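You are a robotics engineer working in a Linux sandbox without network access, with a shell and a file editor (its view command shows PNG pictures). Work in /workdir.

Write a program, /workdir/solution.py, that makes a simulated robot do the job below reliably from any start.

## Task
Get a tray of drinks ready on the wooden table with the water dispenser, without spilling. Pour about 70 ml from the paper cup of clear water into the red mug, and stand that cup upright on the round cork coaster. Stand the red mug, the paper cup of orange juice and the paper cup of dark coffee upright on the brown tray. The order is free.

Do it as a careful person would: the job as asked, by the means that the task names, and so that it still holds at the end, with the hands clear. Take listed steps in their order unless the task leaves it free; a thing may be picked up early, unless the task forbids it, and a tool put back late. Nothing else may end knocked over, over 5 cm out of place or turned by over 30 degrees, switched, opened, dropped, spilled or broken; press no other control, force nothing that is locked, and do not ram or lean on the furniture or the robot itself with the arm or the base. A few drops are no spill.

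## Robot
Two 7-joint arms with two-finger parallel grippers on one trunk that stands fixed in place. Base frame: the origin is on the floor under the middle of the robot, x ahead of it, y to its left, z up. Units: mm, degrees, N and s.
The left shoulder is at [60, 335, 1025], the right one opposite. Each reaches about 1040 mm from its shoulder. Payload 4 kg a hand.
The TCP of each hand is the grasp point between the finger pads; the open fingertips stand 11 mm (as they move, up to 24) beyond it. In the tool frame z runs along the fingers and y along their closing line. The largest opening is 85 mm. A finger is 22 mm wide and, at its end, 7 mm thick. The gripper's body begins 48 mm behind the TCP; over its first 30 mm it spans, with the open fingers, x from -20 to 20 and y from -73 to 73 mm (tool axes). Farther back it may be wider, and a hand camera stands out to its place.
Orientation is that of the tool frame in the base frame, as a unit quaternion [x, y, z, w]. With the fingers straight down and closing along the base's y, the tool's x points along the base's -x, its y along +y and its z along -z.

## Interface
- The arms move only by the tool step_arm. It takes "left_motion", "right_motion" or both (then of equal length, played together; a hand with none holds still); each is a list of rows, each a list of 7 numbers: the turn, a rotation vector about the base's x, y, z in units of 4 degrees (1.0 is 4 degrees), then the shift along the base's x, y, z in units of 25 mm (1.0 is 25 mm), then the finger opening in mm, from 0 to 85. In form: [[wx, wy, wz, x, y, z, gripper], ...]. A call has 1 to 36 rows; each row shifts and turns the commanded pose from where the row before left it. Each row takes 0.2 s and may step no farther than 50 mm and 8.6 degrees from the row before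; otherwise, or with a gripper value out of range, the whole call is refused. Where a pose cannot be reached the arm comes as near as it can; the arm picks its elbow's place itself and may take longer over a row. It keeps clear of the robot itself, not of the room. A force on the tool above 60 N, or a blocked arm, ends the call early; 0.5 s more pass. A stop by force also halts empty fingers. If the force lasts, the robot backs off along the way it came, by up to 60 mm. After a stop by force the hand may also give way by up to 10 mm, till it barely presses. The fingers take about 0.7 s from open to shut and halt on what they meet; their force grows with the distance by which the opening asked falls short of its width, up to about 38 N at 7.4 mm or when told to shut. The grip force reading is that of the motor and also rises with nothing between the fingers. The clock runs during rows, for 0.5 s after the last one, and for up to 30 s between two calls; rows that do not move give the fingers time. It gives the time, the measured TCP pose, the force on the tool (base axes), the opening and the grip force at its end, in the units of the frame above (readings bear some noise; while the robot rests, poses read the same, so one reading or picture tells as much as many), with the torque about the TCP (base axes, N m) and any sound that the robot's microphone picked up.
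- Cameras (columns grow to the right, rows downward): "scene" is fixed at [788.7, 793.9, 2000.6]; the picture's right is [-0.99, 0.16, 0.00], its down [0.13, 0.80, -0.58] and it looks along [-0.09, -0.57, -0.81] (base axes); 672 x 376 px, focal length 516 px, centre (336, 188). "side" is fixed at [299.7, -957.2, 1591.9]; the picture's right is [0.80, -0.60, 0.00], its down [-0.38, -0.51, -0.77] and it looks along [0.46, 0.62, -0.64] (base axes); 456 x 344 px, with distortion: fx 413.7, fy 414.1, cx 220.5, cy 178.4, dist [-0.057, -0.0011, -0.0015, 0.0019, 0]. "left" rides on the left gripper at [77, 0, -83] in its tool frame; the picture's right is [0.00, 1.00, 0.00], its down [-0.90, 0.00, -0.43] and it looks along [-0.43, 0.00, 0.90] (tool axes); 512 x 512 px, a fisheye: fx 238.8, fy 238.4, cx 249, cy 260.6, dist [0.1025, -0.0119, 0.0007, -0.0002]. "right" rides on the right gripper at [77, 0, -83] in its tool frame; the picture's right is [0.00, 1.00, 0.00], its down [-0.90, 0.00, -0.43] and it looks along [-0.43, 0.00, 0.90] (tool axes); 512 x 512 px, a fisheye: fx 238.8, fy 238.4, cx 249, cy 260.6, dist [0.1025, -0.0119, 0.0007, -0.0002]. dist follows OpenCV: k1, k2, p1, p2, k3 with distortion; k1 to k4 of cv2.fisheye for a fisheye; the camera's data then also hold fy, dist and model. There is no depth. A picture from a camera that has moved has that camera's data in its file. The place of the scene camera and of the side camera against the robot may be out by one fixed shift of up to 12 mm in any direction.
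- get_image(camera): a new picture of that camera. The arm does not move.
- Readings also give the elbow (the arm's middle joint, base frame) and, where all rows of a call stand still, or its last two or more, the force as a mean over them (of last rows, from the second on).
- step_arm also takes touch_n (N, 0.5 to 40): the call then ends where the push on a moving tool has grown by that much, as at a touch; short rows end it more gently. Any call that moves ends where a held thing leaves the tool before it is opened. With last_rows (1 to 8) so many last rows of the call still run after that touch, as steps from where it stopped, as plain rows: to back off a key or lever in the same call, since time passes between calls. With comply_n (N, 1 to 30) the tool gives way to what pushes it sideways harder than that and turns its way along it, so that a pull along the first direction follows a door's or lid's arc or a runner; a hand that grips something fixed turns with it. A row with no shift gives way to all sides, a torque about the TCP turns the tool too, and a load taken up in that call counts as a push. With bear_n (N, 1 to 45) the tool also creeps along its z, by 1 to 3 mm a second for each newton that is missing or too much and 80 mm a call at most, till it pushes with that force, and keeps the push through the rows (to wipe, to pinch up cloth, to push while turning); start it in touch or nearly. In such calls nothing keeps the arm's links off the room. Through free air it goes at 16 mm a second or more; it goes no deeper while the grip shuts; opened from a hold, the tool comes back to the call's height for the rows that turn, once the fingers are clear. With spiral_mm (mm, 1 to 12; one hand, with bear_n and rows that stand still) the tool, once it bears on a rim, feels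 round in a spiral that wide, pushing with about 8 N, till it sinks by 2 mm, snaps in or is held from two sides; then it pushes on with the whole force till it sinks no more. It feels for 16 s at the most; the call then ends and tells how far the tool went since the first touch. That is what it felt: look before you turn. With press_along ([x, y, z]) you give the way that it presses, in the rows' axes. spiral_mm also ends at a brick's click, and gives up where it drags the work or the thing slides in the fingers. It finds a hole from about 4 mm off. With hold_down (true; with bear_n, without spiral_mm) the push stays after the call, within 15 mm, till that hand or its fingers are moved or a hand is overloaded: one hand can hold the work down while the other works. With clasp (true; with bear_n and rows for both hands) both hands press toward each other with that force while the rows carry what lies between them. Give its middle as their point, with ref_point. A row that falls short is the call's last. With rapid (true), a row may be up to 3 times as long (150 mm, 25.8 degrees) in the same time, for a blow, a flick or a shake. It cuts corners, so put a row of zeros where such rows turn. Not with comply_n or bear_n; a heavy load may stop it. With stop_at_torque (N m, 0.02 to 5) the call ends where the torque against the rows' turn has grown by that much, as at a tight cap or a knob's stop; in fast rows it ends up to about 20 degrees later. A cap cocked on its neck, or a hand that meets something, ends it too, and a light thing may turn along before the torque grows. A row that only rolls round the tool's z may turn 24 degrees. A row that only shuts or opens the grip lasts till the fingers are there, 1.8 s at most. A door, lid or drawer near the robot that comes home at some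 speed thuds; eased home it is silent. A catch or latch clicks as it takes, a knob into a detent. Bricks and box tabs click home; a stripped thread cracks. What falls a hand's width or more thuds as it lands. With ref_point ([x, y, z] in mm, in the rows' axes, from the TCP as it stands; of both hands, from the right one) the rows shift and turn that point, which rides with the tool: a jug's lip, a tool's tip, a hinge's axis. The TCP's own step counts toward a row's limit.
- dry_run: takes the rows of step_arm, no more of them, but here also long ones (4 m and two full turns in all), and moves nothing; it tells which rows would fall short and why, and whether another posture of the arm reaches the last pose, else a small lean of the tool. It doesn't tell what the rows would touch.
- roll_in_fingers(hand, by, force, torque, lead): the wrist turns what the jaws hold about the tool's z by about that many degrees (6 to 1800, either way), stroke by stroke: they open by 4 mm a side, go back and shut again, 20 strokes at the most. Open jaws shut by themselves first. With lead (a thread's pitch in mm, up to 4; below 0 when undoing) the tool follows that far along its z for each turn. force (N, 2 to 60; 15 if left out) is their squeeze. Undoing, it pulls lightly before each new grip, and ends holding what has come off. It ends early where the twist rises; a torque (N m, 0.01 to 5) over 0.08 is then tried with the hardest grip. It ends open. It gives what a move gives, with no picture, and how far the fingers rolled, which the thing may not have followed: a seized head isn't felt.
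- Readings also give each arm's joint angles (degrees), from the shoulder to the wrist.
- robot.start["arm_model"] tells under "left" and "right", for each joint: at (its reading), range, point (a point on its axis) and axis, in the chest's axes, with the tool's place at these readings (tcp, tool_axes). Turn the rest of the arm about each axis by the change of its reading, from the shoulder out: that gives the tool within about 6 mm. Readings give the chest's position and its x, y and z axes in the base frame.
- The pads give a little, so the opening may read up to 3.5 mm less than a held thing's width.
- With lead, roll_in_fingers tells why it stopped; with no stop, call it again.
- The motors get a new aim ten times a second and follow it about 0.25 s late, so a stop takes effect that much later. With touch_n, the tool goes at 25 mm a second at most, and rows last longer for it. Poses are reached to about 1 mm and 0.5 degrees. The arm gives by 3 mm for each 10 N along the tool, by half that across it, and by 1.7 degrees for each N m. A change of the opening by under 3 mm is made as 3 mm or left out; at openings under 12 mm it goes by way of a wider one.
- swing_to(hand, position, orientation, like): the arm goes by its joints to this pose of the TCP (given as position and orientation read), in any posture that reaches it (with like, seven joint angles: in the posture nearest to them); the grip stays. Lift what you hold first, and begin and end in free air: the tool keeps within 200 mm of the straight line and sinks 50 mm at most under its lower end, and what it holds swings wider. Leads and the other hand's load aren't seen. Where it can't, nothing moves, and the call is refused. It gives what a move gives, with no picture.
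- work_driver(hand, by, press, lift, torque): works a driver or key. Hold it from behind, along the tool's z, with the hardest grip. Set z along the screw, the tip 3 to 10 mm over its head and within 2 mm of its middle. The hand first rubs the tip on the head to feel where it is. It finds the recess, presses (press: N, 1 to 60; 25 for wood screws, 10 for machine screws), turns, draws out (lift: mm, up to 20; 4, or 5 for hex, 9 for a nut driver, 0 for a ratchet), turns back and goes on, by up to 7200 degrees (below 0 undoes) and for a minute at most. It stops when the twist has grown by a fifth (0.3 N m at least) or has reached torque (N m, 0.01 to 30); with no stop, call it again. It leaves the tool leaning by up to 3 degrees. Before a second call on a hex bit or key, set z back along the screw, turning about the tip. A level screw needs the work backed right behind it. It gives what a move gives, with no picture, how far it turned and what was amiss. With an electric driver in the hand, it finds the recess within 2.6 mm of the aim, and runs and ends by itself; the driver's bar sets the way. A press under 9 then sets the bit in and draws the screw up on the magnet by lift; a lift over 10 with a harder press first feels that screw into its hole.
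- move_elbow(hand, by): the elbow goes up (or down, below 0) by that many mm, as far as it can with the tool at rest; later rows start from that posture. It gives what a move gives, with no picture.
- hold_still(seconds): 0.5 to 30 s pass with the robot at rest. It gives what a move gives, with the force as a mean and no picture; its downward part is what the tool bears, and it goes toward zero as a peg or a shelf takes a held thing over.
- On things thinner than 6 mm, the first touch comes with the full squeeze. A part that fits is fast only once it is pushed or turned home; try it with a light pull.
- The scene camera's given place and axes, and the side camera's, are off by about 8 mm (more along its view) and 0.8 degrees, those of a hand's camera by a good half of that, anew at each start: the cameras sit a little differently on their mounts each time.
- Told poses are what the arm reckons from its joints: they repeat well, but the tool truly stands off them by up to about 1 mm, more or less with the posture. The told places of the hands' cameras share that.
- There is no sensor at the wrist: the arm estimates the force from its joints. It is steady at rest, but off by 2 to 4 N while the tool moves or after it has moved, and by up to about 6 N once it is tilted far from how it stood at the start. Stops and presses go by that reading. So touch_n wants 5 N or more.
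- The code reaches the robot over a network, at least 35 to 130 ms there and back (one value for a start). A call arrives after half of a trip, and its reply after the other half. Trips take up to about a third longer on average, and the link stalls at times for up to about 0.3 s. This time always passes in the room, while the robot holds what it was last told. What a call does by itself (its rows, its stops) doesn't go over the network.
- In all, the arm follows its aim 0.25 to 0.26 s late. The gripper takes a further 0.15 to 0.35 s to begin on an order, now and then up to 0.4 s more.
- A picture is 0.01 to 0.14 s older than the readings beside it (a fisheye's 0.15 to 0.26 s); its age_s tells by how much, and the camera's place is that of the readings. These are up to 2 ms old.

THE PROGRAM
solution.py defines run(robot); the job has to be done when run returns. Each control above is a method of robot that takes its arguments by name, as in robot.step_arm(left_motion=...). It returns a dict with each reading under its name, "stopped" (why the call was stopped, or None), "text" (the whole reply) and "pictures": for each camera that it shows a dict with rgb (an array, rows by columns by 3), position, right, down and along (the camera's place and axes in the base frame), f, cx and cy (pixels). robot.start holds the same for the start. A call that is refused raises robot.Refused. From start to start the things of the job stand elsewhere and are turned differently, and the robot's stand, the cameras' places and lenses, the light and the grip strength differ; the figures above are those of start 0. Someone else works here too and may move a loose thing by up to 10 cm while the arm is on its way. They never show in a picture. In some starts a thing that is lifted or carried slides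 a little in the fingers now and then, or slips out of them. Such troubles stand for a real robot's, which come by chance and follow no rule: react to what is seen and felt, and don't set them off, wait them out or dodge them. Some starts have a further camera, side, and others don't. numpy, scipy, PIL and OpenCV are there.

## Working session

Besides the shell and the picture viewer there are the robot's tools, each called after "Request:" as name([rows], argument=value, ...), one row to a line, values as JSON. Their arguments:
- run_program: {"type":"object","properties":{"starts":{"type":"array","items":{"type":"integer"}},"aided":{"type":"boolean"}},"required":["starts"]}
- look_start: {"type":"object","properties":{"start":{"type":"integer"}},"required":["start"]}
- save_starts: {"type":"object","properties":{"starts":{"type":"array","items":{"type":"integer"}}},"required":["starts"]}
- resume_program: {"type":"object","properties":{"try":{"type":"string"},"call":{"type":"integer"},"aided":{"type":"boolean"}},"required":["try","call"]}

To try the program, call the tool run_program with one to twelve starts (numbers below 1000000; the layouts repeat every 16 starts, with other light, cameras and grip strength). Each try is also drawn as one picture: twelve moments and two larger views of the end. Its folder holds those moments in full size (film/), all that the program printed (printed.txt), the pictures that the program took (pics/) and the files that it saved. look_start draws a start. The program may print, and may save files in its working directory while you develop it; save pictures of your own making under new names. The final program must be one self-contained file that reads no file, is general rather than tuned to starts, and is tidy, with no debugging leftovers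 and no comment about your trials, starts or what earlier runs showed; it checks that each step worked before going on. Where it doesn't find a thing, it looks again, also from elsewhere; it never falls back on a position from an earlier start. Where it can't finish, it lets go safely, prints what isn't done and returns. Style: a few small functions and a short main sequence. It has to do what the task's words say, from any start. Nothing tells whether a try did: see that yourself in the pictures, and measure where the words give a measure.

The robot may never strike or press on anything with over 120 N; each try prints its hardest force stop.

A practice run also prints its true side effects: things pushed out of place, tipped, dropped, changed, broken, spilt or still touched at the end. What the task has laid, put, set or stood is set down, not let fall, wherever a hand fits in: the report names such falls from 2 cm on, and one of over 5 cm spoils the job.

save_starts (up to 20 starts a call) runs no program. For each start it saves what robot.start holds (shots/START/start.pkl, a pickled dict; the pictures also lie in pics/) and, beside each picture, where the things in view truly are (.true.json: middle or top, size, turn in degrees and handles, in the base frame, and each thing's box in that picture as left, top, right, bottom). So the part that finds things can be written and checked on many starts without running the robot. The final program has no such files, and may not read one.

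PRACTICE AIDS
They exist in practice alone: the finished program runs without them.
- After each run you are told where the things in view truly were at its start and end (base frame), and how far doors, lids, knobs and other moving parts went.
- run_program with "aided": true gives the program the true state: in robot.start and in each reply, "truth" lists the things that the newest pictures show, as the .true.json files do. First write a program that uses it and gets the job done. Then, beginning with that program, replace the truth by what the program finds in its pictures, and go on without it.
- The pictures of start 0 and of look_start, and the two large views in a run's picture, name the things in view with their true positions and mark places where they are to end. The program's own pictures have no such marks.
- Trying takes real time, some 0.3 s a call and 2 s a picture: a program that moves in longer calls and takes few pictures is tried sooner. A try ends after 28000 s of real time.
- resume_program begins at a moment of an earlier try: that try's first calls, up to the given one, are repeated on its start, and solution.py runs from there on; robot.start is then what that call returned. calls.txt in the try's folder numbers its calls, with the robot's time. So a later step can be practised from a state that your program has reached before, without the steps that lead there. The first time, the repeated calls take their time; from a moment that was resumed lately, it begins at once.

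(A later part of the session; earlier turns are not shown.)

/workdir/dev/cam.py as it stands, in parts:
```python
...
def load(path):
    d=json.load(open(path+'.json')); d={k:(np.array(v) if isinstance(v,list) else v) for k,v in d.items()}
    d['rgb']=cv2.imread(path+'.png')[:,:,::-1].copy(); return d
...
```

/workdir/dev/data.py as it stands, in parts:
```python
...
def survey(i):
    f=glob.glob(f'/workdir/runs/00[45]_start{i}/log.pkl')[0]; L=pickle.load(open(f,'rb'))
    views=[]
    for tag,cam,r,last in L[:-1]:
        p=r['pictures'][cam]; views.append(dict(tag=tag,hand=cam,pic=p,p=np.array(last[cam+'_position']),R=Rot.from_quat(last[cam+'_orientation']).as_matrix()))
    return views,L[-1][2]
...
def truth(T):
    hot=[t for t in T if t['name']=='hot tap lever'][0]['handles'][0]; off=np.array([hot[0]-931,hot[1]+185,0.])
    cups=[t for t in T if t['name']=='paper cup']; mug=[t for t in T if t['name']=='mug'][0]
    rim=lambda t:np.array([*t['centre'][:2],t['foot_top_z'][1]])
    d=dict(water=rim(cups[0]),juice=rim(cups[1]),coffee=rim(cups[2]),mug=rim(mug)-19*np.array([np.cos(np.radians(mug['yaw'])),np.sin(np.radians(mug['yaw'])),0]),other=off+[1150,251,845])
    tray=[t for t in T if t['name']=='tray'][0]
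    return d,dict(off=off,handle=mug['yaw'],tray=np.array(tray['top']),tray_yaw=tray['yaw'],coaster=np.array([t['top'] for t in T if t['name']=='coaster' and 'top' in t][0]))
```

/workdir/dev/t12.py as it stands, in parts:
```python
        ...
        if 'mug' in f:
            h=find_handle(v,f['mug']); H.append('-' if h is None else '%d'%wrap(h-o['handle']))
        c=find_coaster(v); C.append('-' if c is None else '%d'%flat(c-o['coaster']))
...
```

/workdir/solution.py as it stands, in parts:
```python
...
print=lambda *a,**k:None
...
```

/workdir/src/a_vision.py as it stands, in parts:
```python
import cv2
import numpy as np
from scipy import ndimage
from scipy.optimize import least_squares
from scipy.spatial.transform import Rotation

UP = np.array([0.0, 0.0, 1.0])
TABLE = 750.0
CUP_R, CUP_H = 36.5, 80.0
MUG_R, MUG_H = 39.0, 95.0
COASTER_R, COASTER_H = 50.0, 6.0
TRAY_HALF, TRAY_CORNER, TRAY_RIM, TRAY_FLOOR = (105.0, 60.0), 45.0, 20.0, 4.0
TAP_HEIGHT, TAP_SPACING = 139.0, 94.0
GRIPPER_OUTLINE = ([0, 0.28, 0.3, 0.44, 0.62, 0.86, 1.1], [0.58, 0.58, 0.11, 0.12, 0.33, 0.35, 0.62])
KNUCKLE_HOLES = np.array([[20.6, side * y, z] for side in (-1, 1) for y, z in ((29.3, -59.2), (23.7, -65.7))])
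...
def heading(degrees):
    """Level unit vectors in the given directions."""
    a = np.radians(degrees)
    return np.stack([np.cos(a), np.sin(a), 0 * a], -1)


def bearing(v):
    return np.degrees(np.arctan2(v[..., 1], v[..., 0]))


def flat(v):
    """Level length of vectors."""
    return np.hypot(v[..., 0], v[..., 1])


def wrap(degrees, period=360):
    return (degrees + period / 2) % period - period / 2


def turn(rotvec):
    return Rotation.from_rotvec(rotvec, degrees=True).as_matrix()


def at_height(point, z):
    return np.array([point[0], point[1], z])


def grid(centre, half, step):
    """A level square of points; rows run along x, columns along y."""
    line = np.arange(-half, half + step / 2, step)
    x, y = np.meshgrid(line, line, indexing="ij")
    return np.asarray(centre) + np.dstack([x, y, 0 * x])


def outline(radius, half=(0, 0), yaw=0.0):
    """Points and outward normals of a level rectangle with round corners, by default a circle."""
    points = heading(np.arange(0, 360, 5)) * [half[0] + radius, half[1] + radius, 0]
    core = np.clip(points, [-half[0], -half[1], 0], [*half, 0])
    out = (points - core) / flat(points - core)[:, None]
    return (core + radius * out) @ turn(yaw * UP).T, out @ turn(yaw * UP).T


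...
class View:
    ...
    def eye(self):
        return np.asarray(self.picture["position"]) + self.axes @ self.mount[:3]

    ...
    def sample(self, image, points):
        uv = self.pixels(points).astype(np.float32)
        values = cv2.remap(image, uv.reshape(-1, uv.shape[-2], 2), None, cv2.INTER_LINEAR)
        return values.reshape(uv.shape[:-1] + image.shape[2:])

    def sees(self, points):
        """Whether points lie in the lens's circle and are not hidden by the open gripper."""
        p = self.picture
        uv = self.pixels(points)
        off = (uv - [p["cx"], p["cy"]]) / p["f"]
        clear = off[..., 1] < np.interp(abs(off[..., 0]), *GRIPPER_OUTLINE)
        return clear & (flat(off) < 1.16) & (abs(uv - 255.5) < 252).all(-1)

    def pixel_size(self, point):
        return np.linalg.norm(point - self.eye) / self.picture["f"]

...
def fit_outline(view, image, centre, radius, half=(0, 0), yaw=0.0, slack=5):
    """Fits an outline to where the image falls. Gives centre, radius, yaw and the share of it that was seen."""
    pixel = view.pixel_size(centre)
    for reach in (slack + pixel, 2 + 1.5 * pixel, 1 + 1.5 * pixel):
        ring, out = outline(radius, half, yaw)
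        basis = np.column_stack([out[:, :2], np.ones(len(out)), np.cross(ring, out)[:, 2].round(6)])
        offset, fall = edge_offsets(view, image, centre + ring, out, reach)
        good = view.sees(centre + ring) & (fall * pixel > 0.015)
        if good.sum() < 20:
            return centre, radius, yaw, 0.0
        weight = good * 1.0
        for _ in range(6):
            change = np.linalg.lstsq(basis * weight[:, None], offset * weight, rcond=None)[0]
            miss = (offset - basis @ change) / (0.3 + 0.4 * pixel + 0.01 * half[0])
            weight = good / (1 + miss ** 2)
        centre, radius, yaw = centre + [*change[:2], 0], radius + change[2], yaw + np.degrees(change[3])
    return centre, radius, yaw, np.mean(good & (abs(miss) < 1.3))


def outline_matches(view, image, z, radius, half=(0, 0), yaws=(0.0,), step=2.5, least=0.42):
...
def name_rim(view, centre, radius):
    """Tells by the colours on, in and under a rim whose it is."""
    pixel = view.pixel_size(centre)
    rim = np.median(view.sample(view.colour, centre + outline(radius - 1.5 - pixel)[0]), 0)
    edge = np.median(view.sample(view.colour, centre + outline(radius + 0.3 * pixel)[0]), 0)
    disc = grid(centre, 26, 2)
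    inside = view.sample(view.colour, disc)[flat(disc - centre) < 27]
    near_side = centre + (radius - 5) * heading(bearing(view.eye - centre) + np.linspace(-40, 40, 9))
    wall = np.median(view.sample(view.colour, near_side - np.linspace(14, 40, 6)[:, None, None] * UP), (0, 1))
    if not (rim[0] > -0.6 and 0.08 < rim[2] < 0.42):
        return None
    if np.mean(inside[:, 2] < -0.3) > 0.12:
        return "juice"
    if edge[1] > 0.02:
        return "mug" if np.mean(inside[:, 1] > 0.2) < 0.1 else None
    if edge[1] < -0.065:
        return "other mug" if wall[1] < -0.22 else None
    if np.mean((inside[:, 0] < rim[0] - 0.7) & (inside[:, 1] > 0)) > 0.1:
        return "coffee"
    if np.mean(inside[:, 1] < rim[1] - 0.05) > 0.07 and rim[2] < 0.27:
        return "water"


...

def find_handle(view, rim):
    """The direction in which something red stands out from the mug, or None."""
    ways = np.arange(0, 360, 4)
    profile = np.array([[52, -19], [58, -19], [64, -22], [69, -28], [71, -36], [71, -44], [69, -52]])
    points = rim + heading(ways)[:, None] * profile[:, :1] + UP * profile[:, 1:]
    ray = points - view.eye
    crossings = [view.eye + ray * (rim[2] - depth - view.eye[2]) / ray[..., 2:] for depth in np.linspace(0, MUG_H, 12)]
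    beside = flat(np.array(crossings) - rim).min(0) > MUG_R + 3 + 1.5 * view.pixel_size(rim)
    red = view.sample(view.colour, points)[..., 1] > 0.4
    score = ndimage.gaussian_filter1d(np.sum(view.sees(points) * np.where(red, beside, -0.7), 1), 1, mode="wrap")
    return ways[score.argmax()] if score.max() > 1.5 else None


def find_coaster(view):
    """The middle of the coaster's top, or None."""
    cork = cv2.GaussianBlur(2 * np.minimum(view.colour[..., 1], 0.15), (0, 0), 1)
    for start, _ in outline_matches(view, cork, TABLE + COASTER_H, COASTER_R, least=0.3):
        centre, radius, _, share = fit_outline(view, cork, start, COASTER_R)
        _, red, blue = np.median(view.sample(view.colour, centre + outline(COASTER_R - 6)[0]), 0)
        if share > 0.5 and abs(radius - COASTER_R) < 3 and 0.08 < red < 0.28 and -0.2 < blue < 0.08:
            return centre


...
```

View /workdir/dev/v.png

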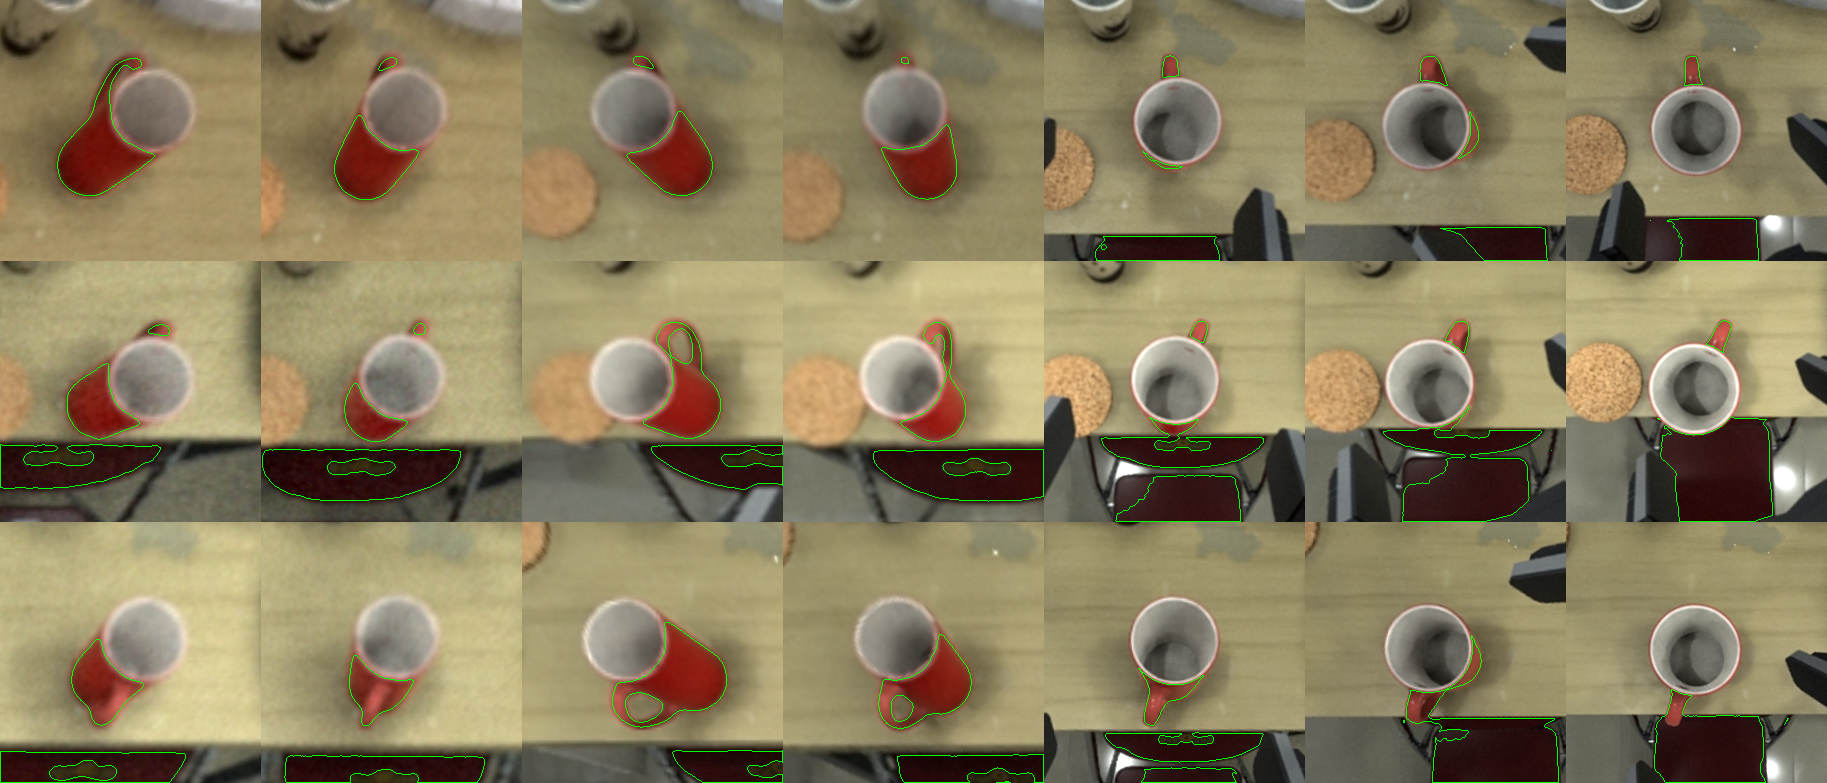

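```bash
cd /workdir && python3 - <<'E'
s=open('src/a_vision.py').read()
a=s.index('def find_handle'); b=s.index('def find_coaster')
s=s[:a]+'''def handle_votes(view, rim):
    """For each of HANDLE_WAYS, how much the picture speaks for the mug's handle standing out that way."""
    profile = np.array([[52, -19], [58, -19], [64, -22], [69, -28], [71, -36], [71, -44], [69, -52]])
    points = rim + heading(HANDLE_WAYS)[:, None] * profile[:, :1] + UP * profile[:, 1:]
    ray = points - view.eye
    crossings = [view.eye + ray * (rim[2] - depth - view.eye[2]) / ray[..., 2:] for depth in np.linspace(0, MUG_H, 12)]
    beside = flat(np.array(crossings) - rim).min(0) > MUG_R + 2 + 1.5 * view.pixel_size(rim)
    light, red, _ = np.moveaxis(view.sample(view.colour, points), -1, 0)
    handle = view.sees(points) & beside & (red > 0.3) & (light + red > -0.75)
    narrow = handle & ~np.roll(handle, 7, 0) & ~np.roll(handle, -7, 0)
    votes = narrow.sum(1) - 0.7 * np.sum(view.sees(points) & beside & (red < 0.2), 1)
    return ndimage.gaussian_filter1d(votes, 1, mode="wrap") / view.pixel_size(rim)


'''+s[b:]
s=s.replace("GRIPPER_OUTLINE = (","HANDLE_WAYS = np.arange(0, 360, 4)\nGRIPPER_OUTLINE = (",1)
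s=s.replace("""        centre, radius, yaw = centre + [*change[:2], 0]""","""        if abs(change).max() > 25:
            return centre, radius, yaw, 0.0
        centre, radius, yaw = centre + [*change[:2], 0]""")
s=s.replace("if abs(change).max() > 25:","if abs(change[:3]).max() > 14:")
open('src/a_vision.py','w').write(s)
s=open('dev/t12.py').read()
s=s.replace("h=find_handle(v,f['mug']); H.append('-' if h is None else '%d'%wrap(h-o['handle']))","h=handle_votes(v,f['mug']); acc=acc+h; H.append('%d(%d)'%(wrap(HANDLE_WAYS[h.argmax()]-o['handle']),wrap(HANDLE_WAYS[acc.argmax()]-o['handle'])))").replace("s='';","acc=0;")
open('dev/t12.py','w').write(s)
E
python3 dev/t12.py
```

```text
0 [4, 4, 4, 4, 2] 5 H 0(0) 0(0) 0(0) 0(0) 0(0) 0(0) 0(0) | C 3 3 2 3 - 3 - 1 - 1 1 | T - 7/1 3/0 3/0 3/0 - - - 4/1 - - | D [-3.  0.]
1 [4, 4, 4, 4, 3] 4 H -4(-4) 0(-4) 4(0) 0(0) 0(0) 0(0) 0(0) 0(0) 0(0) 0(0) | C 0 0 1 1 - 1 1 - 0 1 1 | T 2/0 2/0 1/0 - - 4/0 1/0 1/0 2/0 - - | D [1. 2.]
2 [3, 4, 3, 1, 4] 2 H 0(0) | C 1 0 0 0 - 1 1 - - - - | T - - - - 1/0 - - - - - - | D [1. 0.]
3 [4, 3, 3, 4, 2] 3 H -1(-1) -1(-1) -1(-1) -1(-1) -1(-1) -1(-1) -1(-1) -1(-1) -1(-1) -1(-1) | C 1 1 2 1 - - 4 - - 3 1 | T 1/1 0/0 1/0 0/0 2/0 2/0 1/0 2/0 1/0 - 2/0 | D [3. 0.]
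4 [4, 4, 4, 4, 3] 5 H -1(-1) -1(-1) -5(-1) -1(-1) -1(-1) -1(-1) -1(-1) -1(-1) -1(-1) -1(-1) | C 2 2 3 4 - - 4 2 1 5 3 | T 3/0 3/0 1/0 0/0 - 4/0 2/0 1/0 0/0 - - | D [-1.  0.]
5 [4, 4, 4, 4, 4] 2 H 1(1) 1(1) 1(1) 1(1) 1(1) 1(1) 1(1) | C 2 1 0 0 - 1 - 1 - 0 0 | T 2/0 2/0 1/0 0/0 2/0 - - - 2/0 - - | D [3. 0.]
6 [4, 4, 3, 3, 3] 4 H -7(-7) -7(-7) -3(-3) -7(-3) -7(-7) -7(-7) | C 1 0 0 1 - 2 - 2 - - - | T - 1/0 1/0 - 1/0 - - - - - - | D [-1. -2.]
7 [4, 4, 4, 4, 2] 2 H -1(-1) 3(3) -1(-1) 3(3) -1(-1) -1(-1) -1(-1) 3(-1) -1(-1) -1(-1) | C 0 0 1 0 - - 1 - - 2 1 | T - 3/0 0/0 0/0 0/0 3/0 2/0 4/0 0/0 - - | D [-1. -2.]
8 [4, 4, 4, 4, 4] 7 H 3(3) 3(3) -1(-1) -1(-1) -1(-1) -1(-1) -1(-1) -1(-1) -1(-1) -1(-1) | C 1 1 1 0 - 5 - - - 2 1 | T - 2/0 4/0 - 5/0 2/0 2/0 2/0 7/0 - - | D [1. 2.]
9 [4, 4, 3, 4, 3] 5 H -2(-2) 2(-2) -2(-2) -2(-2) -2(-2) -2(-2) -2(-2) -2(-2) 2(-2) -2(-2) | C 1 1 2 3 - - 1 - 0 3 4 | T - 3/-1 1/0 4/0 1/0 5/0 2/0 2/0 1/0 - - | D [ 1. -2.]
10 [4, 4, 4, 4, 3] 3 H -174(-174) -2(-2) 2(-2) 6(2) 2(2) 2(2) 2(2) | C 1 1 1 1 - 2 - 1 - 2 0 | T - 4/0 1/0 1/0 1/0 - - - 5/0 - 1/0 | D [3. 0.]
11 [4, 4, 4, 4, 2] 5 H 2(2) 2(2) 2(2) 2(2) 2(2) 2(2) 2(2) | C 2 1 3 2 - 0 - 3 1 3 - | T 3/0 2/0 - 2/0 - - - - 1/0 - - | D [-1.  0.]
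12 [4, 4, 4, 4, 2] 8 H 6(6) 2(6) 2(2) 2(2) -2(2) 2(2) 2(2) 2(2) | C 5 4 4 4 - 5 - 3 2 1 - | T 8/0 6/0 3/0 2/0 4/0 - - - - - - | D [-3.  2.]
13 [4, 4, 4, 4, 2] 8 H -1(-1) -1(-1) 3(-1) 3(-1) -1(-1) 3(-1) -1(-1) -1(-1) -1(-1) -1(-1) | C 2 2 4 3 - - 3 - 1 2 1 | T - 7/0 1/0 2/0 2/0 6/0 1/0 1/0 6/0 - - | D [-1.  0.]
14 [4, 4, 4, 4, 3] 13 H 4(4) 0(0) 0(0) 0(0) 0(0) 0(0) 0(0) 0(0) 0(0) 0(0) | C 3 3 4 4 - - 3 - 2 7 6 | T - 5/0 0/0 1/0 0/0 4/0 - - 1/0 - - | D [ 1. -2.]
15 [3, 4, 5, 1, 5] 5 H 2(2) | C 2 1 2 1 - 1 - - - - - | T - - 6/0 - 1/0 - - - - - - | D [ 3. -6.]
85.45538282394409 [[ 44.  60.]
 [ 45. 100.]
 [ 46. 100.]]/workdir/src/a_vision.py:59: RuntimeWarning: invalid value encountered in divide
  out = (points - core) / flat(points - core)[:, None]
```

```bash
cd /workdir && python3 - <<'E'
s=open('src/a_vision.py').read()
s=s.replace("""        if abs(change[:3]).max() > 14:
            return centre, radius, yaw, 0.0
        centre, radius, yaw = centre + [*change[:2], 0], radius + change[2], yaw + np.degrees(change[3])
""","""        centre, radius, yaw = centre + [*change[:2], 0], radius + change[2], yaw + np.degrees(change[3])
        if not 20 < radius < 70:
            return centre, radius, yaw, 0.0
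""")
s=s.replace("import cv2\n","import copy\nfrom collections import Counter, namedtuple\n\nimport cv2\n",1).replace("import Rotation","import Rotation, Slerp")
open('src/a_vision.py','w').write(s)
E
cat > src/b_plan.py <<'E'


# ---------------------------------------------------------------- what stands where

DRINKS = ("juice", "coffee", "water", "mug")
TRAY_SLOTS = np.array([[-82.0, -36, 0], [0, 36, 0], [82, -36, 0]])
TABLE_CELLS = grid([650, -300, TABLE], 900, 10)


def size(name):
    """Radius and height of a vessel."""
    return (MUG_R, MUG_H) if "mug" in name else (CUP_R, CUP_H)


class Scene:
    """What is known of the table. at holds the middle of each vessel's foot, of the coaster, the tray and the taps."""

    def __init__(self):
        self.at = {}
        self.tray_yaw = None
        self.handle_votes = np.zeros(len(HANDLE_WAYS))
        self.wood = np.zeros(TABLE_CELLS.shape[:2], bool)
        self.poured = False

    @property
    def handle(self):
        return HANDLE_WAYS[self.handle_votes.argmax()]

    def with_moved(self, name, place):
        scene = copy.copy(self)
        scene.at = {**self.at, name: place}
        return scene

    def on_tray_axes(self, points):
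        return (points - self.at["tray"]) @ turn(self.tray_yaw * UP)

    def is_home(self, name):
        if name == "water":
            return self.poured and flat(self.at[name] - self.at["coaster"]) < 18
        return (self.poured or name != "mug") and (abs(self.on_tray_axes(self.at[name])[:2]) < [98, 52]).all()

    def homes(self, name):
        """The free places where a vessel may end, each with a cost that has far tray slots filled first."""
        if name == "water":
            return [(self.at["coaster"], 0)]
        patterns = [self.at["tray"] + (TRAY_SLOTS * [1, side, 1]) @ turn(self.tray_yaw * UP).T for side in (1, -1)]
        others = [self.at[other] for other in DRINKS if other != name]
        free = [[slot for slot in slots if all(flat(slot - other) > 92 for other in others)] for slots in patterns]
        slots = max(free, key=lambda slots: (len(slots), sum(flat(slot - SHOULDER["right"]) for slot in slots)))
        away = [flat(slot - SHOULDER["right"]) for slot in slots]
        return [(slot, 0.4 * (max(away) - distance)) for slot, distance in zip(slots, away)]

    def bare_spots(self, name):
        """Places on bare table with room to set a vessel down."""
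        wood = ndimage.binary_closing(self.wood, iterations=2)
        spots = TABLE_CELLS[::5, ::5][ndimage.distance_transform_edt(wood)[::5, ::5] >= 6.5]
        beside_tray = flat(np.maximum(abs(self.on_tray_axes(spots)) - [*TRAY_HALF, 0], 0)) > TRAY_CORNER + 70
        roomy = self.clearance(spots[:, None], np.array([MUG_R]), name) > 40
        return spots[beside_tray & roomy & (flat(spots - self.at["coaster"]) > COASTER_R + 70)]

    def posts(self, without):
        """The obstacles as rows of: middle x, y, top, half length, half width, and the radius added round that."""
        x, y, _ = self.at["taps"]
        rows = [[x + 122, y, TABLE + 390, 118, 119, 20], [x + 819, y, 3000, 500, 3000, 0]]
        for name in {*DRINKS, "other mug"} & set(self.at) - {without}:
            radius, height = size(name)
            rows.append([*(self.at[name] + height * UP), 0, 0, radius])
            if "mug" in name:
                rows += handle_posts(self.at[name], self.handle if name == "mug" else -90)
        return np.array(rows)

    def clearance(self, centres, radii, without):
        return clearance(centres, radii, self.posts(without))


def handle_posts(foot, way):
    return [[*(foot + out * heading(way) + (MUG_H - 13) * UP), 0, 0, 9] for out in (50, 68)]


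def clearance(centres, radii, posts):
    """The least gap between a set of balls (the last but one axis of centres) and upright posts."""
    offset = centres[..., None, :] - posts[:, :3]
    aside = flat(np.maximum(abs(offset[..., :2]) - posts[:, 3:5], 0)) - posts[:, 5]
    above = offset[..., 2]
    gap = np.where((aside > 0) & (above > 0), np.hypot(aside, above), np.maximum(aside, above))
    return (gap.min(-1) - radii).min(-1)


# ---------------------------------------------------------------- planning

SHOULDER = {"left": np.array([60.0, 335, 1025]), "right": np.array([60.0, -335, 1025])}
HAND_LENGTH = 309.5
GRIPPER_BALLS = np.array(
    [[x, side * y, z, r] for side in (-1, 1) for x, y, z, r in (
        (0, 45, 2, 10), (0, 49, -16, 12), (0, 54, -33, 15), (0, 53, -62, 22), (0, 20, -68, 22),
        (-42, 12, -92, 19), (-42, 12, -112, 19), (60, 25, -147, 30))]
    + [[79, 0, -97, 29], [0, 0, -100, 40], [0, 0, -150, 40], [0, 0, -200, 44], [0, 0, -255, 48], [0, 0, -309, 55]], float)
GRIP_DEPTH, APPROACH, LIFT = 21.0, 80.0, 125.0
PITCHES, AZIMUTHS, POUR_SIDES = np.arange(20, 61, 10), np.arange(-180, 180, 10), np.array([-45, -20, 20, 45])
Job = namedtuple("Job", "cost hand name pitch azimuth place")


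def tool_axes(azimuth, pitch):
    """Tool orientations with the fingers pitched down, closing level, and the camera on top."""
    azimuth, pitch = np.broadcast_arrays(azimuth, np.radians(pitch))
    cos, sin = np.cos(pitch)[..., None], np.sin(pitch)[..., None]
    ahead = heading(azimuth)
    return np.stack([sin * ahead + cos * UP, heading(azimuth + 90), cos * ahead - sin * UP], -1)


def grip_point(name, foot):
    return foot + (size(name)[1] - GRIP_DEPTH) * UP


def pose_costs(scene, hand, name, tcp, axes, balls=GRIPPER_BALLS):
    """How awkward tool poses are; infinite where out of reach or too near to anything but the named vessel."""
    wrist = tcp - HAND_LENGTH * axes[..., 2] - SHOULDER[hand]
    slack = np.minimum(722 - np.linalg.norm(wrist, axis=-1), flat(wrist) - 255)
    bend = np.degrees(np.arccos(np.clip(np.sum(axes[..., 2] * (heading(bearing(wrist)) - 0.7 * UP), -1) / 1.221, -1, 1)))
    inward = bearing(wrist) * (-1 if hand == "left" else 1)
    reached = (slack > 0) & (bend < 85) & (inward < 68)
    gap = np.zeros(reached.shape)
    centres = np.broadcast_to(tcp, wrist.shape)[reached][:, None] + balls[:, :3] @ np.swapaxes(axes[reached], 1, 2)
    gap[reached] = scene.clearance(centres, balls[:, 3], name)
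    return gap_cost(gap) + 0.3 * np.maximum(50 - slack, 0) + (bend / 18) ** 2


def gap_cost(gap):
    return np.where(gap > 4, 0.1 * np.maximum(30 - gap, 0) ** 2, np.inf)


def stance_costs(scene, hand, name, foot, balls=GRIPPER_BALLS, pitches=PITCHES):
    """By pitch and azimuth, the cost of taking or leaving a vessel at a place."""
    axes = tool_axes(AZIMUTHS, pitches[:, None])
    tcp, back = grip_point(name, foot), -APPROACH * axes[..., 2]
    shifts = (0, back / 2, back, LIFT * UP, back + LIFT * UP)
    return np.max([pose_costs(scene, hand, name, tcp + shift, axes, balls) for shift in shifts], 0)


def pick_costs(scene, hand, name):
    costs = stance_costs(scene, hand, name, scene.at[name]) + (abs(PITCHES[:, None] - 40) / 8) ** 2
    if name == "mug":
        centres = GRIPPER_BALLS[:, :3] @ np.swapaxes(tool_axes(AZIMUTHS, PITCHES[:, None]), -1, -2)
        posts = np.array(handle_posts(-grip_point(name, np.zeros(3)), scene.handle))
        costs = costs + 0.5 * gap_cost(clearance(centres, GRIPPER_BALLS[:, 3], posts))
    return costs


def pour_pose(mug, azimuth, pitch, side, tilt):
    """The tool pose that tilts the held cup to that side of the azimuth, with its lip just over the mug."""
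    way = heading(azimuth + side)
    tipped = turn(tilt * np.cross(UP, way).reshape(-1, 3)).reshape(way.shape + (3,))
    lip = mug - 12 * way + (MUG_H + min(14 + 27 / np.tan(np.radians(tilt + 7)), CUP_H + LIFT - MUG_H)) * UP
    return lip - (tipped @ (CUP_R * way + GRIP_DEPTH * UP)[..., None])[..., 0], tipped @ tool_axes(azimuth, pitch)


def pour_costs(scene, hand, pitches=PITCHES):
    """By pitch, azimuth and side, the cost of pouring into the mug."""
    pitch, azimuth, side = np.meshgrid(pitches, AZIMUTHS, POUR_SIDES, indexing="ij")
    poses = [pour_pose(scene.at["mug"], azimuth, pitch, side, tilt) for tilt in (0, 30, 55, 80)]
    return np.max([pose_costs(scene, hand, "water", *pose) for pose in poses], 0)


def jobs_to(scene, name, places, pouring=False):
    """The ways for one hand to bring a vessel to one of the (place, cost)."""
    for hand in SHOULDER:
        pick = pick_costs(scene, hand, name)
        costs = pick.min(1)
        if pouring and np.isfinite(costs).any():
            costs = costs + pour_costs(scene, hand).min((1, 2))
        for place, extra in places if np.isfinite(costs).any() else ():
            total = costs + stance_costs(scene, hand, name, place).min(1) + extra
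            yield from (Job(total[i], hand, name, PITCHES[i], AZIMUTHS[pick[i].argmin()], place)
                        for i in np.flatnonzero(np.isfinite(total)))


def direct_jobs(scene, name):
    """The jobs that finish with a vessel; for a mug that waits for its water, these are the water's."""
    name = "water" if name == "mug" and not scene.poured else name
    return list(jobs_to(scene, name, scene.homes(name), name == "water" and not scene.poured))


def relay_jobs(scene, name, moves):
    """Jobs that set a vessel down on the table where it is easier to go on with."""
    spots = [spot for spot in scene.bare_spots(name) if flat(spot - scene.at[name]) > 60
             and max(flat(spot - shoulder) for shoulder in SHOULDER.values()) < 1000]
    ease = [sum(np.minimum(np.sort(stance_costs(scene, hand, name, spot).min(0))[:10], 80).mean() for hand in SHOULDER)
            for spot in spots]
    places = []
    for i in np.argsort(ease)[:10]:
        after = min([300, *(job.cost for job in direct_jobs(scene.with_moved(name, spots[i]), name))])
        places.append((spots[i], 30 + after + 0.5 * ease[i] + 100 * moves[name]))
    return list(jobs_to(scene, name, places))


def plan(scene, moves):
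    """Yields what may be done next, the best first."""
    pending = [name for name in DRINKS if not scene.is_home(name)]
    jobs = sorted((job for name in pending if scene.poured or name != "mug" for job in direct_jobs(scene, name)), key=lambda job: job.cost)
    yield from (job for job in jobs if job.cost < 60)
    relays = [job for name in pending for job in relay_jobs(scene, name, moves)]
    yield from sorted([job for job in jobs if job.cost >= 60] + relays, key=lambda job: job.cost)


def route(scene, hand, name, start, end, balls=GRIPPER_BALLS):
    """Poses that lead from one level tool pose to another round the shoulder and past the obstacles, or None."""
    def polar(tcp, axes):
        wrist = tcp - HAND_LENGTH * axes[:, 2] - SHOULDER[hand]
        aside = wrap(bearing(axes[:, 1]) - 90 - bearing(wrist))
        return np.array([flat(wrist), bearing(wrist), wrist[2], aside, np.degrees(np.arctan2(-axes[2, 2], axes[2, 0]))])

    share = np.linspace(0, 1, 13)[:, None]
    detours = np.array([[-back, 0, up, aside, 0] for back in range(0, 300, 50) for up in (0, 70, 140) for aside in (0, -35, 35)])
    steps = polar(*start) * (1 - share) + polar(*end) * share + np.sin(np.pi * share) * detours[:, None]
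    radius, way, height, aside, pitch = np.moveaxis(steps, -1, 0)
    axes = tool_axes(way + aside, pitch)
    tcp = SHOULDER[hand] + radius[..., None] * heading(way) + height[..., None] * UP + HAND_LENGTH * axes[..., 2]
    costs = pose_costs(scene, hand, name, tcp, axes, balls + [0, 0, 0, 1] * np.minimum(flat(end[0] - start[0]) / 30, 10))[:, 1:-1]
    costs = costs.max(1) + 0.05 * abs(detours).sum(1)
    best = costs.argmin()
    return [*zip(tcp[best, 1:-1], axes[best, 1:-1]), end] if np.isfinite(costs[best]) else None


def load_balls(name, pitch, handle=0.0):
    """Balls, in tool axes, round the gripper and a held vessel whose handle points that way from the azimuth."""
    radius, height = size(name)
    balls = [[0, 0, GRIP_DEPTH - height + radius - 6, radius]]
    if name == "mug":
        balls.append([*(66 * heading(handle) - 25 * UP), 14])
    balls = np.array(balls, float)
    return np.vstack([GRIPPER_BALLS, np.column_stack([balls[:, :3] @ tool_axes(0, pitch), balls[:, 3]])])
E
cat > dev/p1.py <<'E'
import sys,time; sys.path[:0]=['dev','src']
from data import *
exec(open('src/a_vision.py').read()+open('src/b_plan.py').read())
np.set_printoptions(precision=0,suppress=True,linewidth=200)
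def mk(off,d,handle,tray,yaw,coaster):
    s=Scene(); s.at={n:at_height(p,750) for n,p in d.items()}; s.at.update(tray=tray,coaster=coaster,taps=off+[931,-232,889]); s.tray_yaw=yaw
    s.handle_votes=-abs(wrap(HANDLE_WAYS-handle))*1.
    x,y=np.moveaxis(TABLE_CELLS[...,:2]-off[:2],-1,0)
    s.wood=(x<1230)&(y<345)&(x>np.where(y<-400,530,650))&~((x>915)&(abs(y+232)<140))
    return s
def layout(i):
    V,T=survey(i); tr,o=truth(T); tr['other mug']=tr.pop('other')
    return o['off'],tr,o['handle'],o['tray'],o['tray_yaw'],o['coaster']
def rest(hand):
    a=70 if hand=='left' else -70
    return at_height(SHOULDER[hand]+560*heading(a),1080),tool_axes(a,40)
def simulate(s,verbose=False):
    moves=Counter(); log=[]
    for step in range(12):
        if all(s.is_home(n) for n in DRINKS): return True,log
        for k,j in enumerate(plan(s,moves)):
            ax=tool_axes(j.azimuth,j.pitch); g=grip_point(j.name,s.at[j.name])
            if route(s,j.hand,None,rest(j.hand),(g-APPROACH*ax[:,2]+LIFT*UP,ax)) is None: continue
            balls=load_balls(j.name,j.pitch,s.handle-j.azimuth); cur=(g+LIFT*UP,ax)
            pouring=j.name=='water' and not s.poured and flat(j.place-s.at['coaster'])<1; ps=''
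            if pouring:
                c=pour_costs(s,j.hand,np.array([j.pitch]))[0]; a,b=np.unravel_index(c.argmin(),c.shape); ps=' pour%d/%d'%(AZIMUTHS[a],POUR_SIDES[b])
                nxt=pour_pose(s.at['mug'],AZIMUTHS[a],j.pitch,POUR_SIDES[b],0)
                if route(s,j.hand,j.name,cur,nxt,balls) is None: continue
                cur=nxt
            c=stance_costs(s,j.hand,j.name,j.place,balls,np.array([j.pitch]))[0]
            if not np.isfinite(c.min()): continue
            az=AZIMUTHS[c.argmin()]
            if route(s,j.hand,j.name,cur,(grip_point(j.name,j.place)+LIFT*UP,tool_axes(az,j.pitch)),balls) is None: continue
            break
        else: return False,log
        s.at[j.name]=j.place; s.poured|=pouring
        if j.name=='mug': s.handle_votes=-abs(wrap(HANDLE_WAYS-(s.handle-j.azimuth+az)))*1.
        if not s.is_home(j.name): moves[j.name]+=1
        log.append('%s%s p%d %d>%d%s c%d%s%s'%(j.hand[0].upper(),j.name[0],j.pitch,j.azimuth,az,ps,j.cost,'' if s.is_home(j.name) else '~',' #%d'%k if k else ''))
    return False,log
if __name__=='__main__':
    import os
    if not os.path.exists('dev/layouts.pkl'): pickle.dump([layout(i) for i in range(16)],open('dev/layouts.pkl','wb'))
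    for i,L in enumerate(pickle.load(open('dev/layouts.pkl','rb'))):
        t=time.time(); ok,log=simulate(mk(*L)); print(i,ok,'%.0fs'%(time.time()-t),' | '.join(log))
E
python3 dev/p1.py
```

```text
Traceback (most recent call last):
  File "/workdir/dev/p1.py", line 46, in <module>
    t=time.time(); ok,log=simulate(mk(*L)); print(i,ok,'%.0fs'%(time.time()-t),' | '.join(log))
                          ~~~~~~~~^^^^^^^^
  File "/workdir/dev/p1.py", line 23, in simulate
    if route(s,j.hand,None,rest(j.hand),(g-APPROACH*ax[:,2]+LIFT*UP,ax)) is None: continue
       ~~~~~^^^^^^^^^^^^^^^^^^^^^^^^^^^^^^^^^^^^^^^^^^^^^^^^^^^^^^^^^^^^
  File "<string>", line 508, in route
TypeError: can't multiply sequence by non-int of type 'numpy.float64'
```

```bash
cd /workdir && sed -i 's/balls + \[0, 0, 0, 1\] \* np.minimum(flat(end\[0\] - start\[0\]) \/ 30, 10))/balls)/' src/b_plan.py && python3 dev/p1.py
```

```text
0 True 2s Rj p30 50>-20 c1 | Lc p40 -10>-10 c40~ | Rc p40 40>-20 c1 | Rm p40 20>10 c48~ | Rw p30 20>30 pour60/20 c13 | Rm p40 10>-10 c0
1 True 0s Lc p40 -10>-40 c0 | Rj p40 40>-10 c0 | Lw p40 -20>-40 pour-90/-20 c16 | Rm p50 10>30 c6
2 True 2s Rc p50 -20>-70 c7 #3 | Rj p60 20>-70 c10 #3 | Rm p50 0>20 c66~ | Lw p30 -60>-60 pour10/20 c15 | Rm p60 10>-60 c10 #1
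3 True 1s Rw p30 30>40 pour-30/-20 c14 | Rm p40 30>0 c1 | Lj p40 0>-30 c33~ | Rj p40 30>-10 c0 | Lc p30 0>-40 c33
4 True 0s Lj p40 0>-40 c0 | Lw p40 -10>0 pour-80/-20 c14 | Rm p50 0>0 c9 | Lc p40 0>-30 c37
5 True 0s Rj p30 40>-10 c1 | Lc p30 -10>-30 c3 | Rw p40 20>20 pour80/20 c13 | Rm p50 20>0 c6
6 False 9s Rj p30 20>-10 c6 | Lc p20 -20>-50 c52 | Lw p40 -10>-20 c333~ | Lw p40 -20>-40 c433~ | Lw p40 -40>-20 c533~ | Lw p40 -20>-40 c633~ | Lw p40 -40>-20 c733~ | Lw p40 -20>-40 c833~ | Lw p40 -40>-20 c933~ | Lw p40 -20>-40 c1033~ | Lw p40 -40>-20 c1133~ | Lw p40 -20>-40 c1233~
7 True 1s Rj p40 50>-10 c1 | Rw p40 30>40 pour90/20 c13 | Rm p50 80>-10 c14 | Lc p30 -10>-30 c46~ | Rc p50 30>30 c11
8 True 0s Rj p40 50>-10 c0 | Rw p40 30>30 pour-40/-20 c13 | Rm p50 10>-20 c7 | Lc p30 -10>-60 c12
9 True 0s Rj p40 50>-20 c0 | Rw p40 30>40 pour-30/-20 c14 | Rm p40 40>10 c1 | Rc p30 30>-40 c11
10 True 1s Rj p40 50>-10 c0 | Rw p40 30>30 pour-50/-20 c13 | Rm p50 70>-20 c15 | Lc p40 -10>-20 c34~ | Rc p40 40>-20 c0
11 True 0s Lj p40 0>-40 c6 | Lw p20 -20>-20 pour-80/-20 c29 | Rm p50 70>-10 c21 | Lc p30 -10>-20 c16
12 True 2s Rj p20 40>-10 c18 | Lc p20 -10>-50 c19 | Lw p40 -20>-30 c333~ | Lm p20 -40>-10 c91~ | Lw p40 -30>-20 pour50/20 c13 | Rm p20 0>10 c72
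13 True 1s Rj p30 20>-20 c2 | Lw p40 -20>-20 pour-90/-20 c13 | Rm p40 -10>-70 c7 | Lc p40 -10>-30 c37~ | Rc p50 20>-20 c3
14 False 5s Lw p40 -20>-30 pour-90/-20 c15 | Rm p50 40>-10 c6 | Lc p40 -10>-30 c33~ | Rc p40 30>-30 c0 | Lj p40 0>-30 c37~ | Rj p40 30>20 c137~ #5 | Rj p40 20>30 c237~ #5 | Rj p40 30>20 c337~ #5 | Rj p40 20>30 c437~ #5 | Rj p40 30>20 c537~ #5 | Rj p40 20>30 c637~ #5 | Rj p40 30>20 c737~ #5
15 True 0s Rc p50 0>-60 c3 #3 | Rj p50 10>-60 c3 #3 | Rw p60 -40>-70 pour60/20 c41 | Rm p50 -70>-80 c14
```

```bash
cd /workdir && cat > dev/p2.py <<'E'
import sys; sys.path[:0]=['dev']
from p1 import *
def draw(s,k=.42,jobs=()):
    im=np.full((420,640,3),255,np.uint8); P=lambda p:(int(320-(p[1]-(s.at['taps'][1]+50))*k),int(400-(p[0]-s.at['taps'][0]+600)*k))
    for c in TABLE_CELLS[s.wood]: cv2.circle(im,P(c),3,(190,230,240),-1)
    cv2.fillPoly(im,[np.array([P(p) for p in s.at['tray']+outline(45,TRAY_HALF,s.tray_yaw)[0]])],(120,140,170))
    cv2.circle(im,P(s.at['coaster']),int(50*k),(80,160,230),-1)
    for r in s.posts(None): cv2.polylines(im,[np.array([P(p) for p in r[:3]+outline(max(r[5],1),r[3:5])[0]])],True,(0,0,0))
    for n in DRINKS: cv2.putText(im,n[0],P(s.at[n]+[-10,10,0]),0,.5,(0,0,255))
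    for h in SHOULDER: cv2.line(im,P(SHOULDER[h]),P(SHOULDER[h]+[300,0,0]),(255,0,0),2)
    return im
if __name__=='__main__':
    L=pickle.load(open('dev/layouts.pkl','rb'))
    ims=[draw(mk(*l)) for l in L]
    for i,im in enumerate(ims): cv2.putText(im,'%d off %s'%(i,L[i][0][:2]),(5,20),0,.6,(0,0,0))
    cv2.imwrite('dev/v.png',cv2.resize(np.vstack([np.hstack(ims[j:j+4]) for j in range(0,16,4)]),None,fx=.75,fy=.75,interpolation=cv2.INTER_AREA))
E
python3 dev/p2.py
```

```text
<string>:62: RuntimeWarning: invalid value encountered in divide
Traceback (most recent call last):
  File "/workdir/dev/p2.py", line 14, in <module>
    ims=[draw(mk(*l)) for l in L]
         ~~~~^^^^^^^^
  File "/workdir/dev/p2.py", line 8, in draw
    for r in s.posts(None): cv2.polylines(im,[np.array([P(p) for p in r[:3]+outline(max(r[5],1),r[3:5])[0]])],True,(0,0,0))
                                                        ~^^^
  File "/workdir/dev/p2.py", line 4, in <lambda>
    im=np.full((420,640,3),255,np.uint8); P=lambda p:(int(320-(p[1]-(s.at['taps'][1]+50))*k),int(400-(p[0]-s.at['taps'][0]+600)*k))
                                                      ~~~^^^^^^^^^^^^^^^^^^^^^^^^^^^^^^^^^^^
ValueError: cannot convert float NaN to integer
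```

View /workdir/dev/v.png

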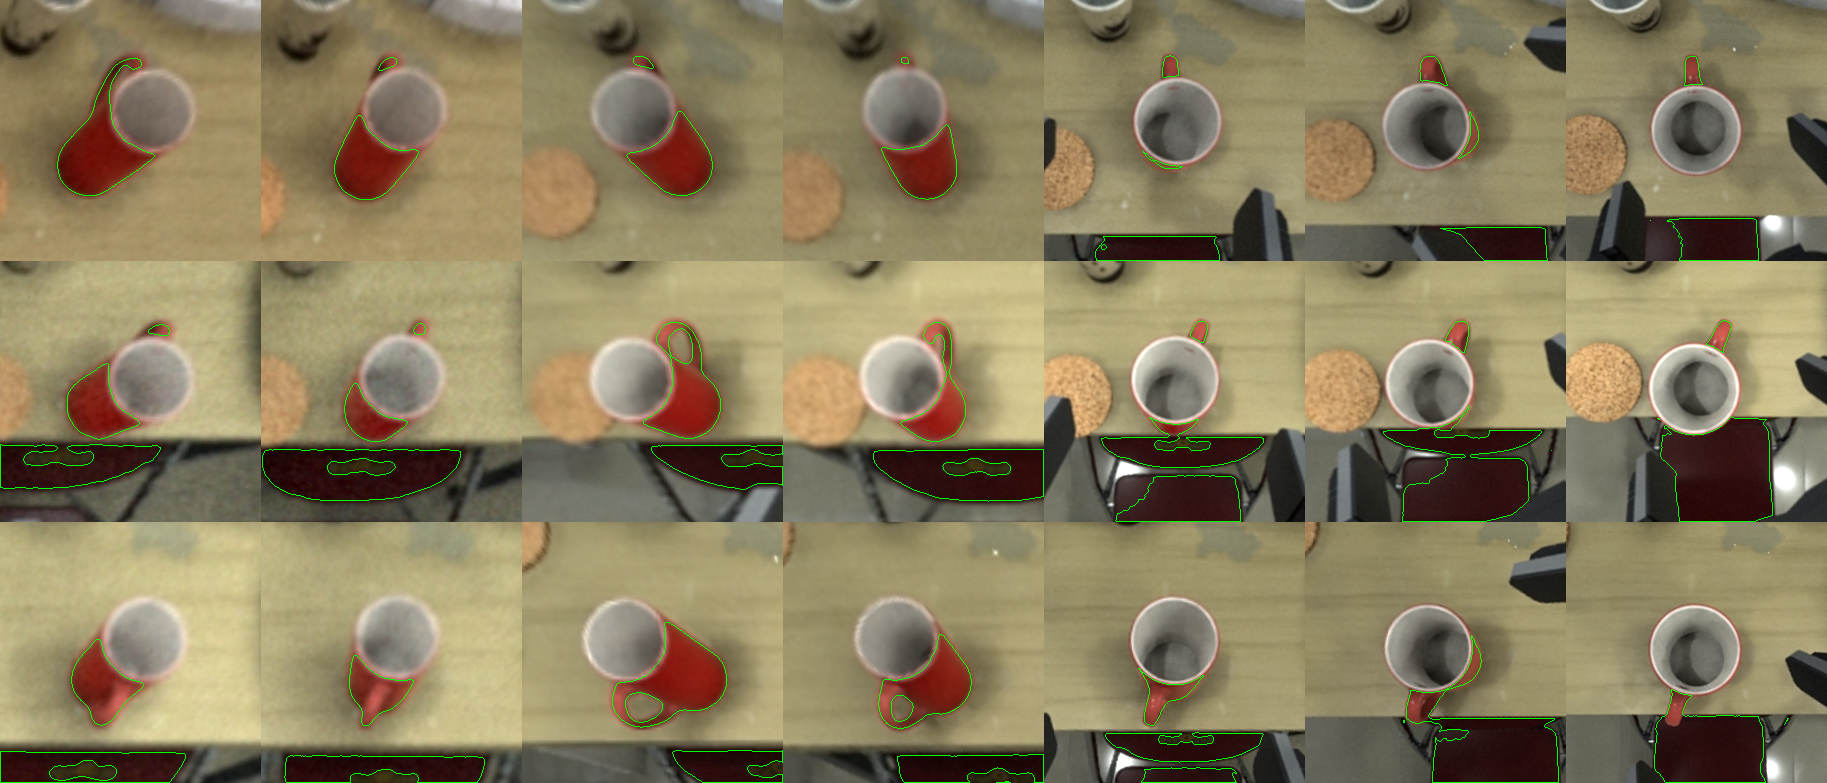

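```bash
cd /workdir && python3 - <<'E'
s=open('src/a_vision.py').read()
s=s.replace("""    points = heading(np.arange(0, 360, 5)) * [half[0] + radius, half[1] + radius, 0]
""","""    ways = heading(np.arange(0, 360, 5))
    points = ways / abs(ways).max(1, keepdims=True) * [half[0] + radius, half[1] + radius, 0]
""")
open('src/a_vision.py','w').write(s)
E
python3 dev/p2.py
```

```text
(no output)
```

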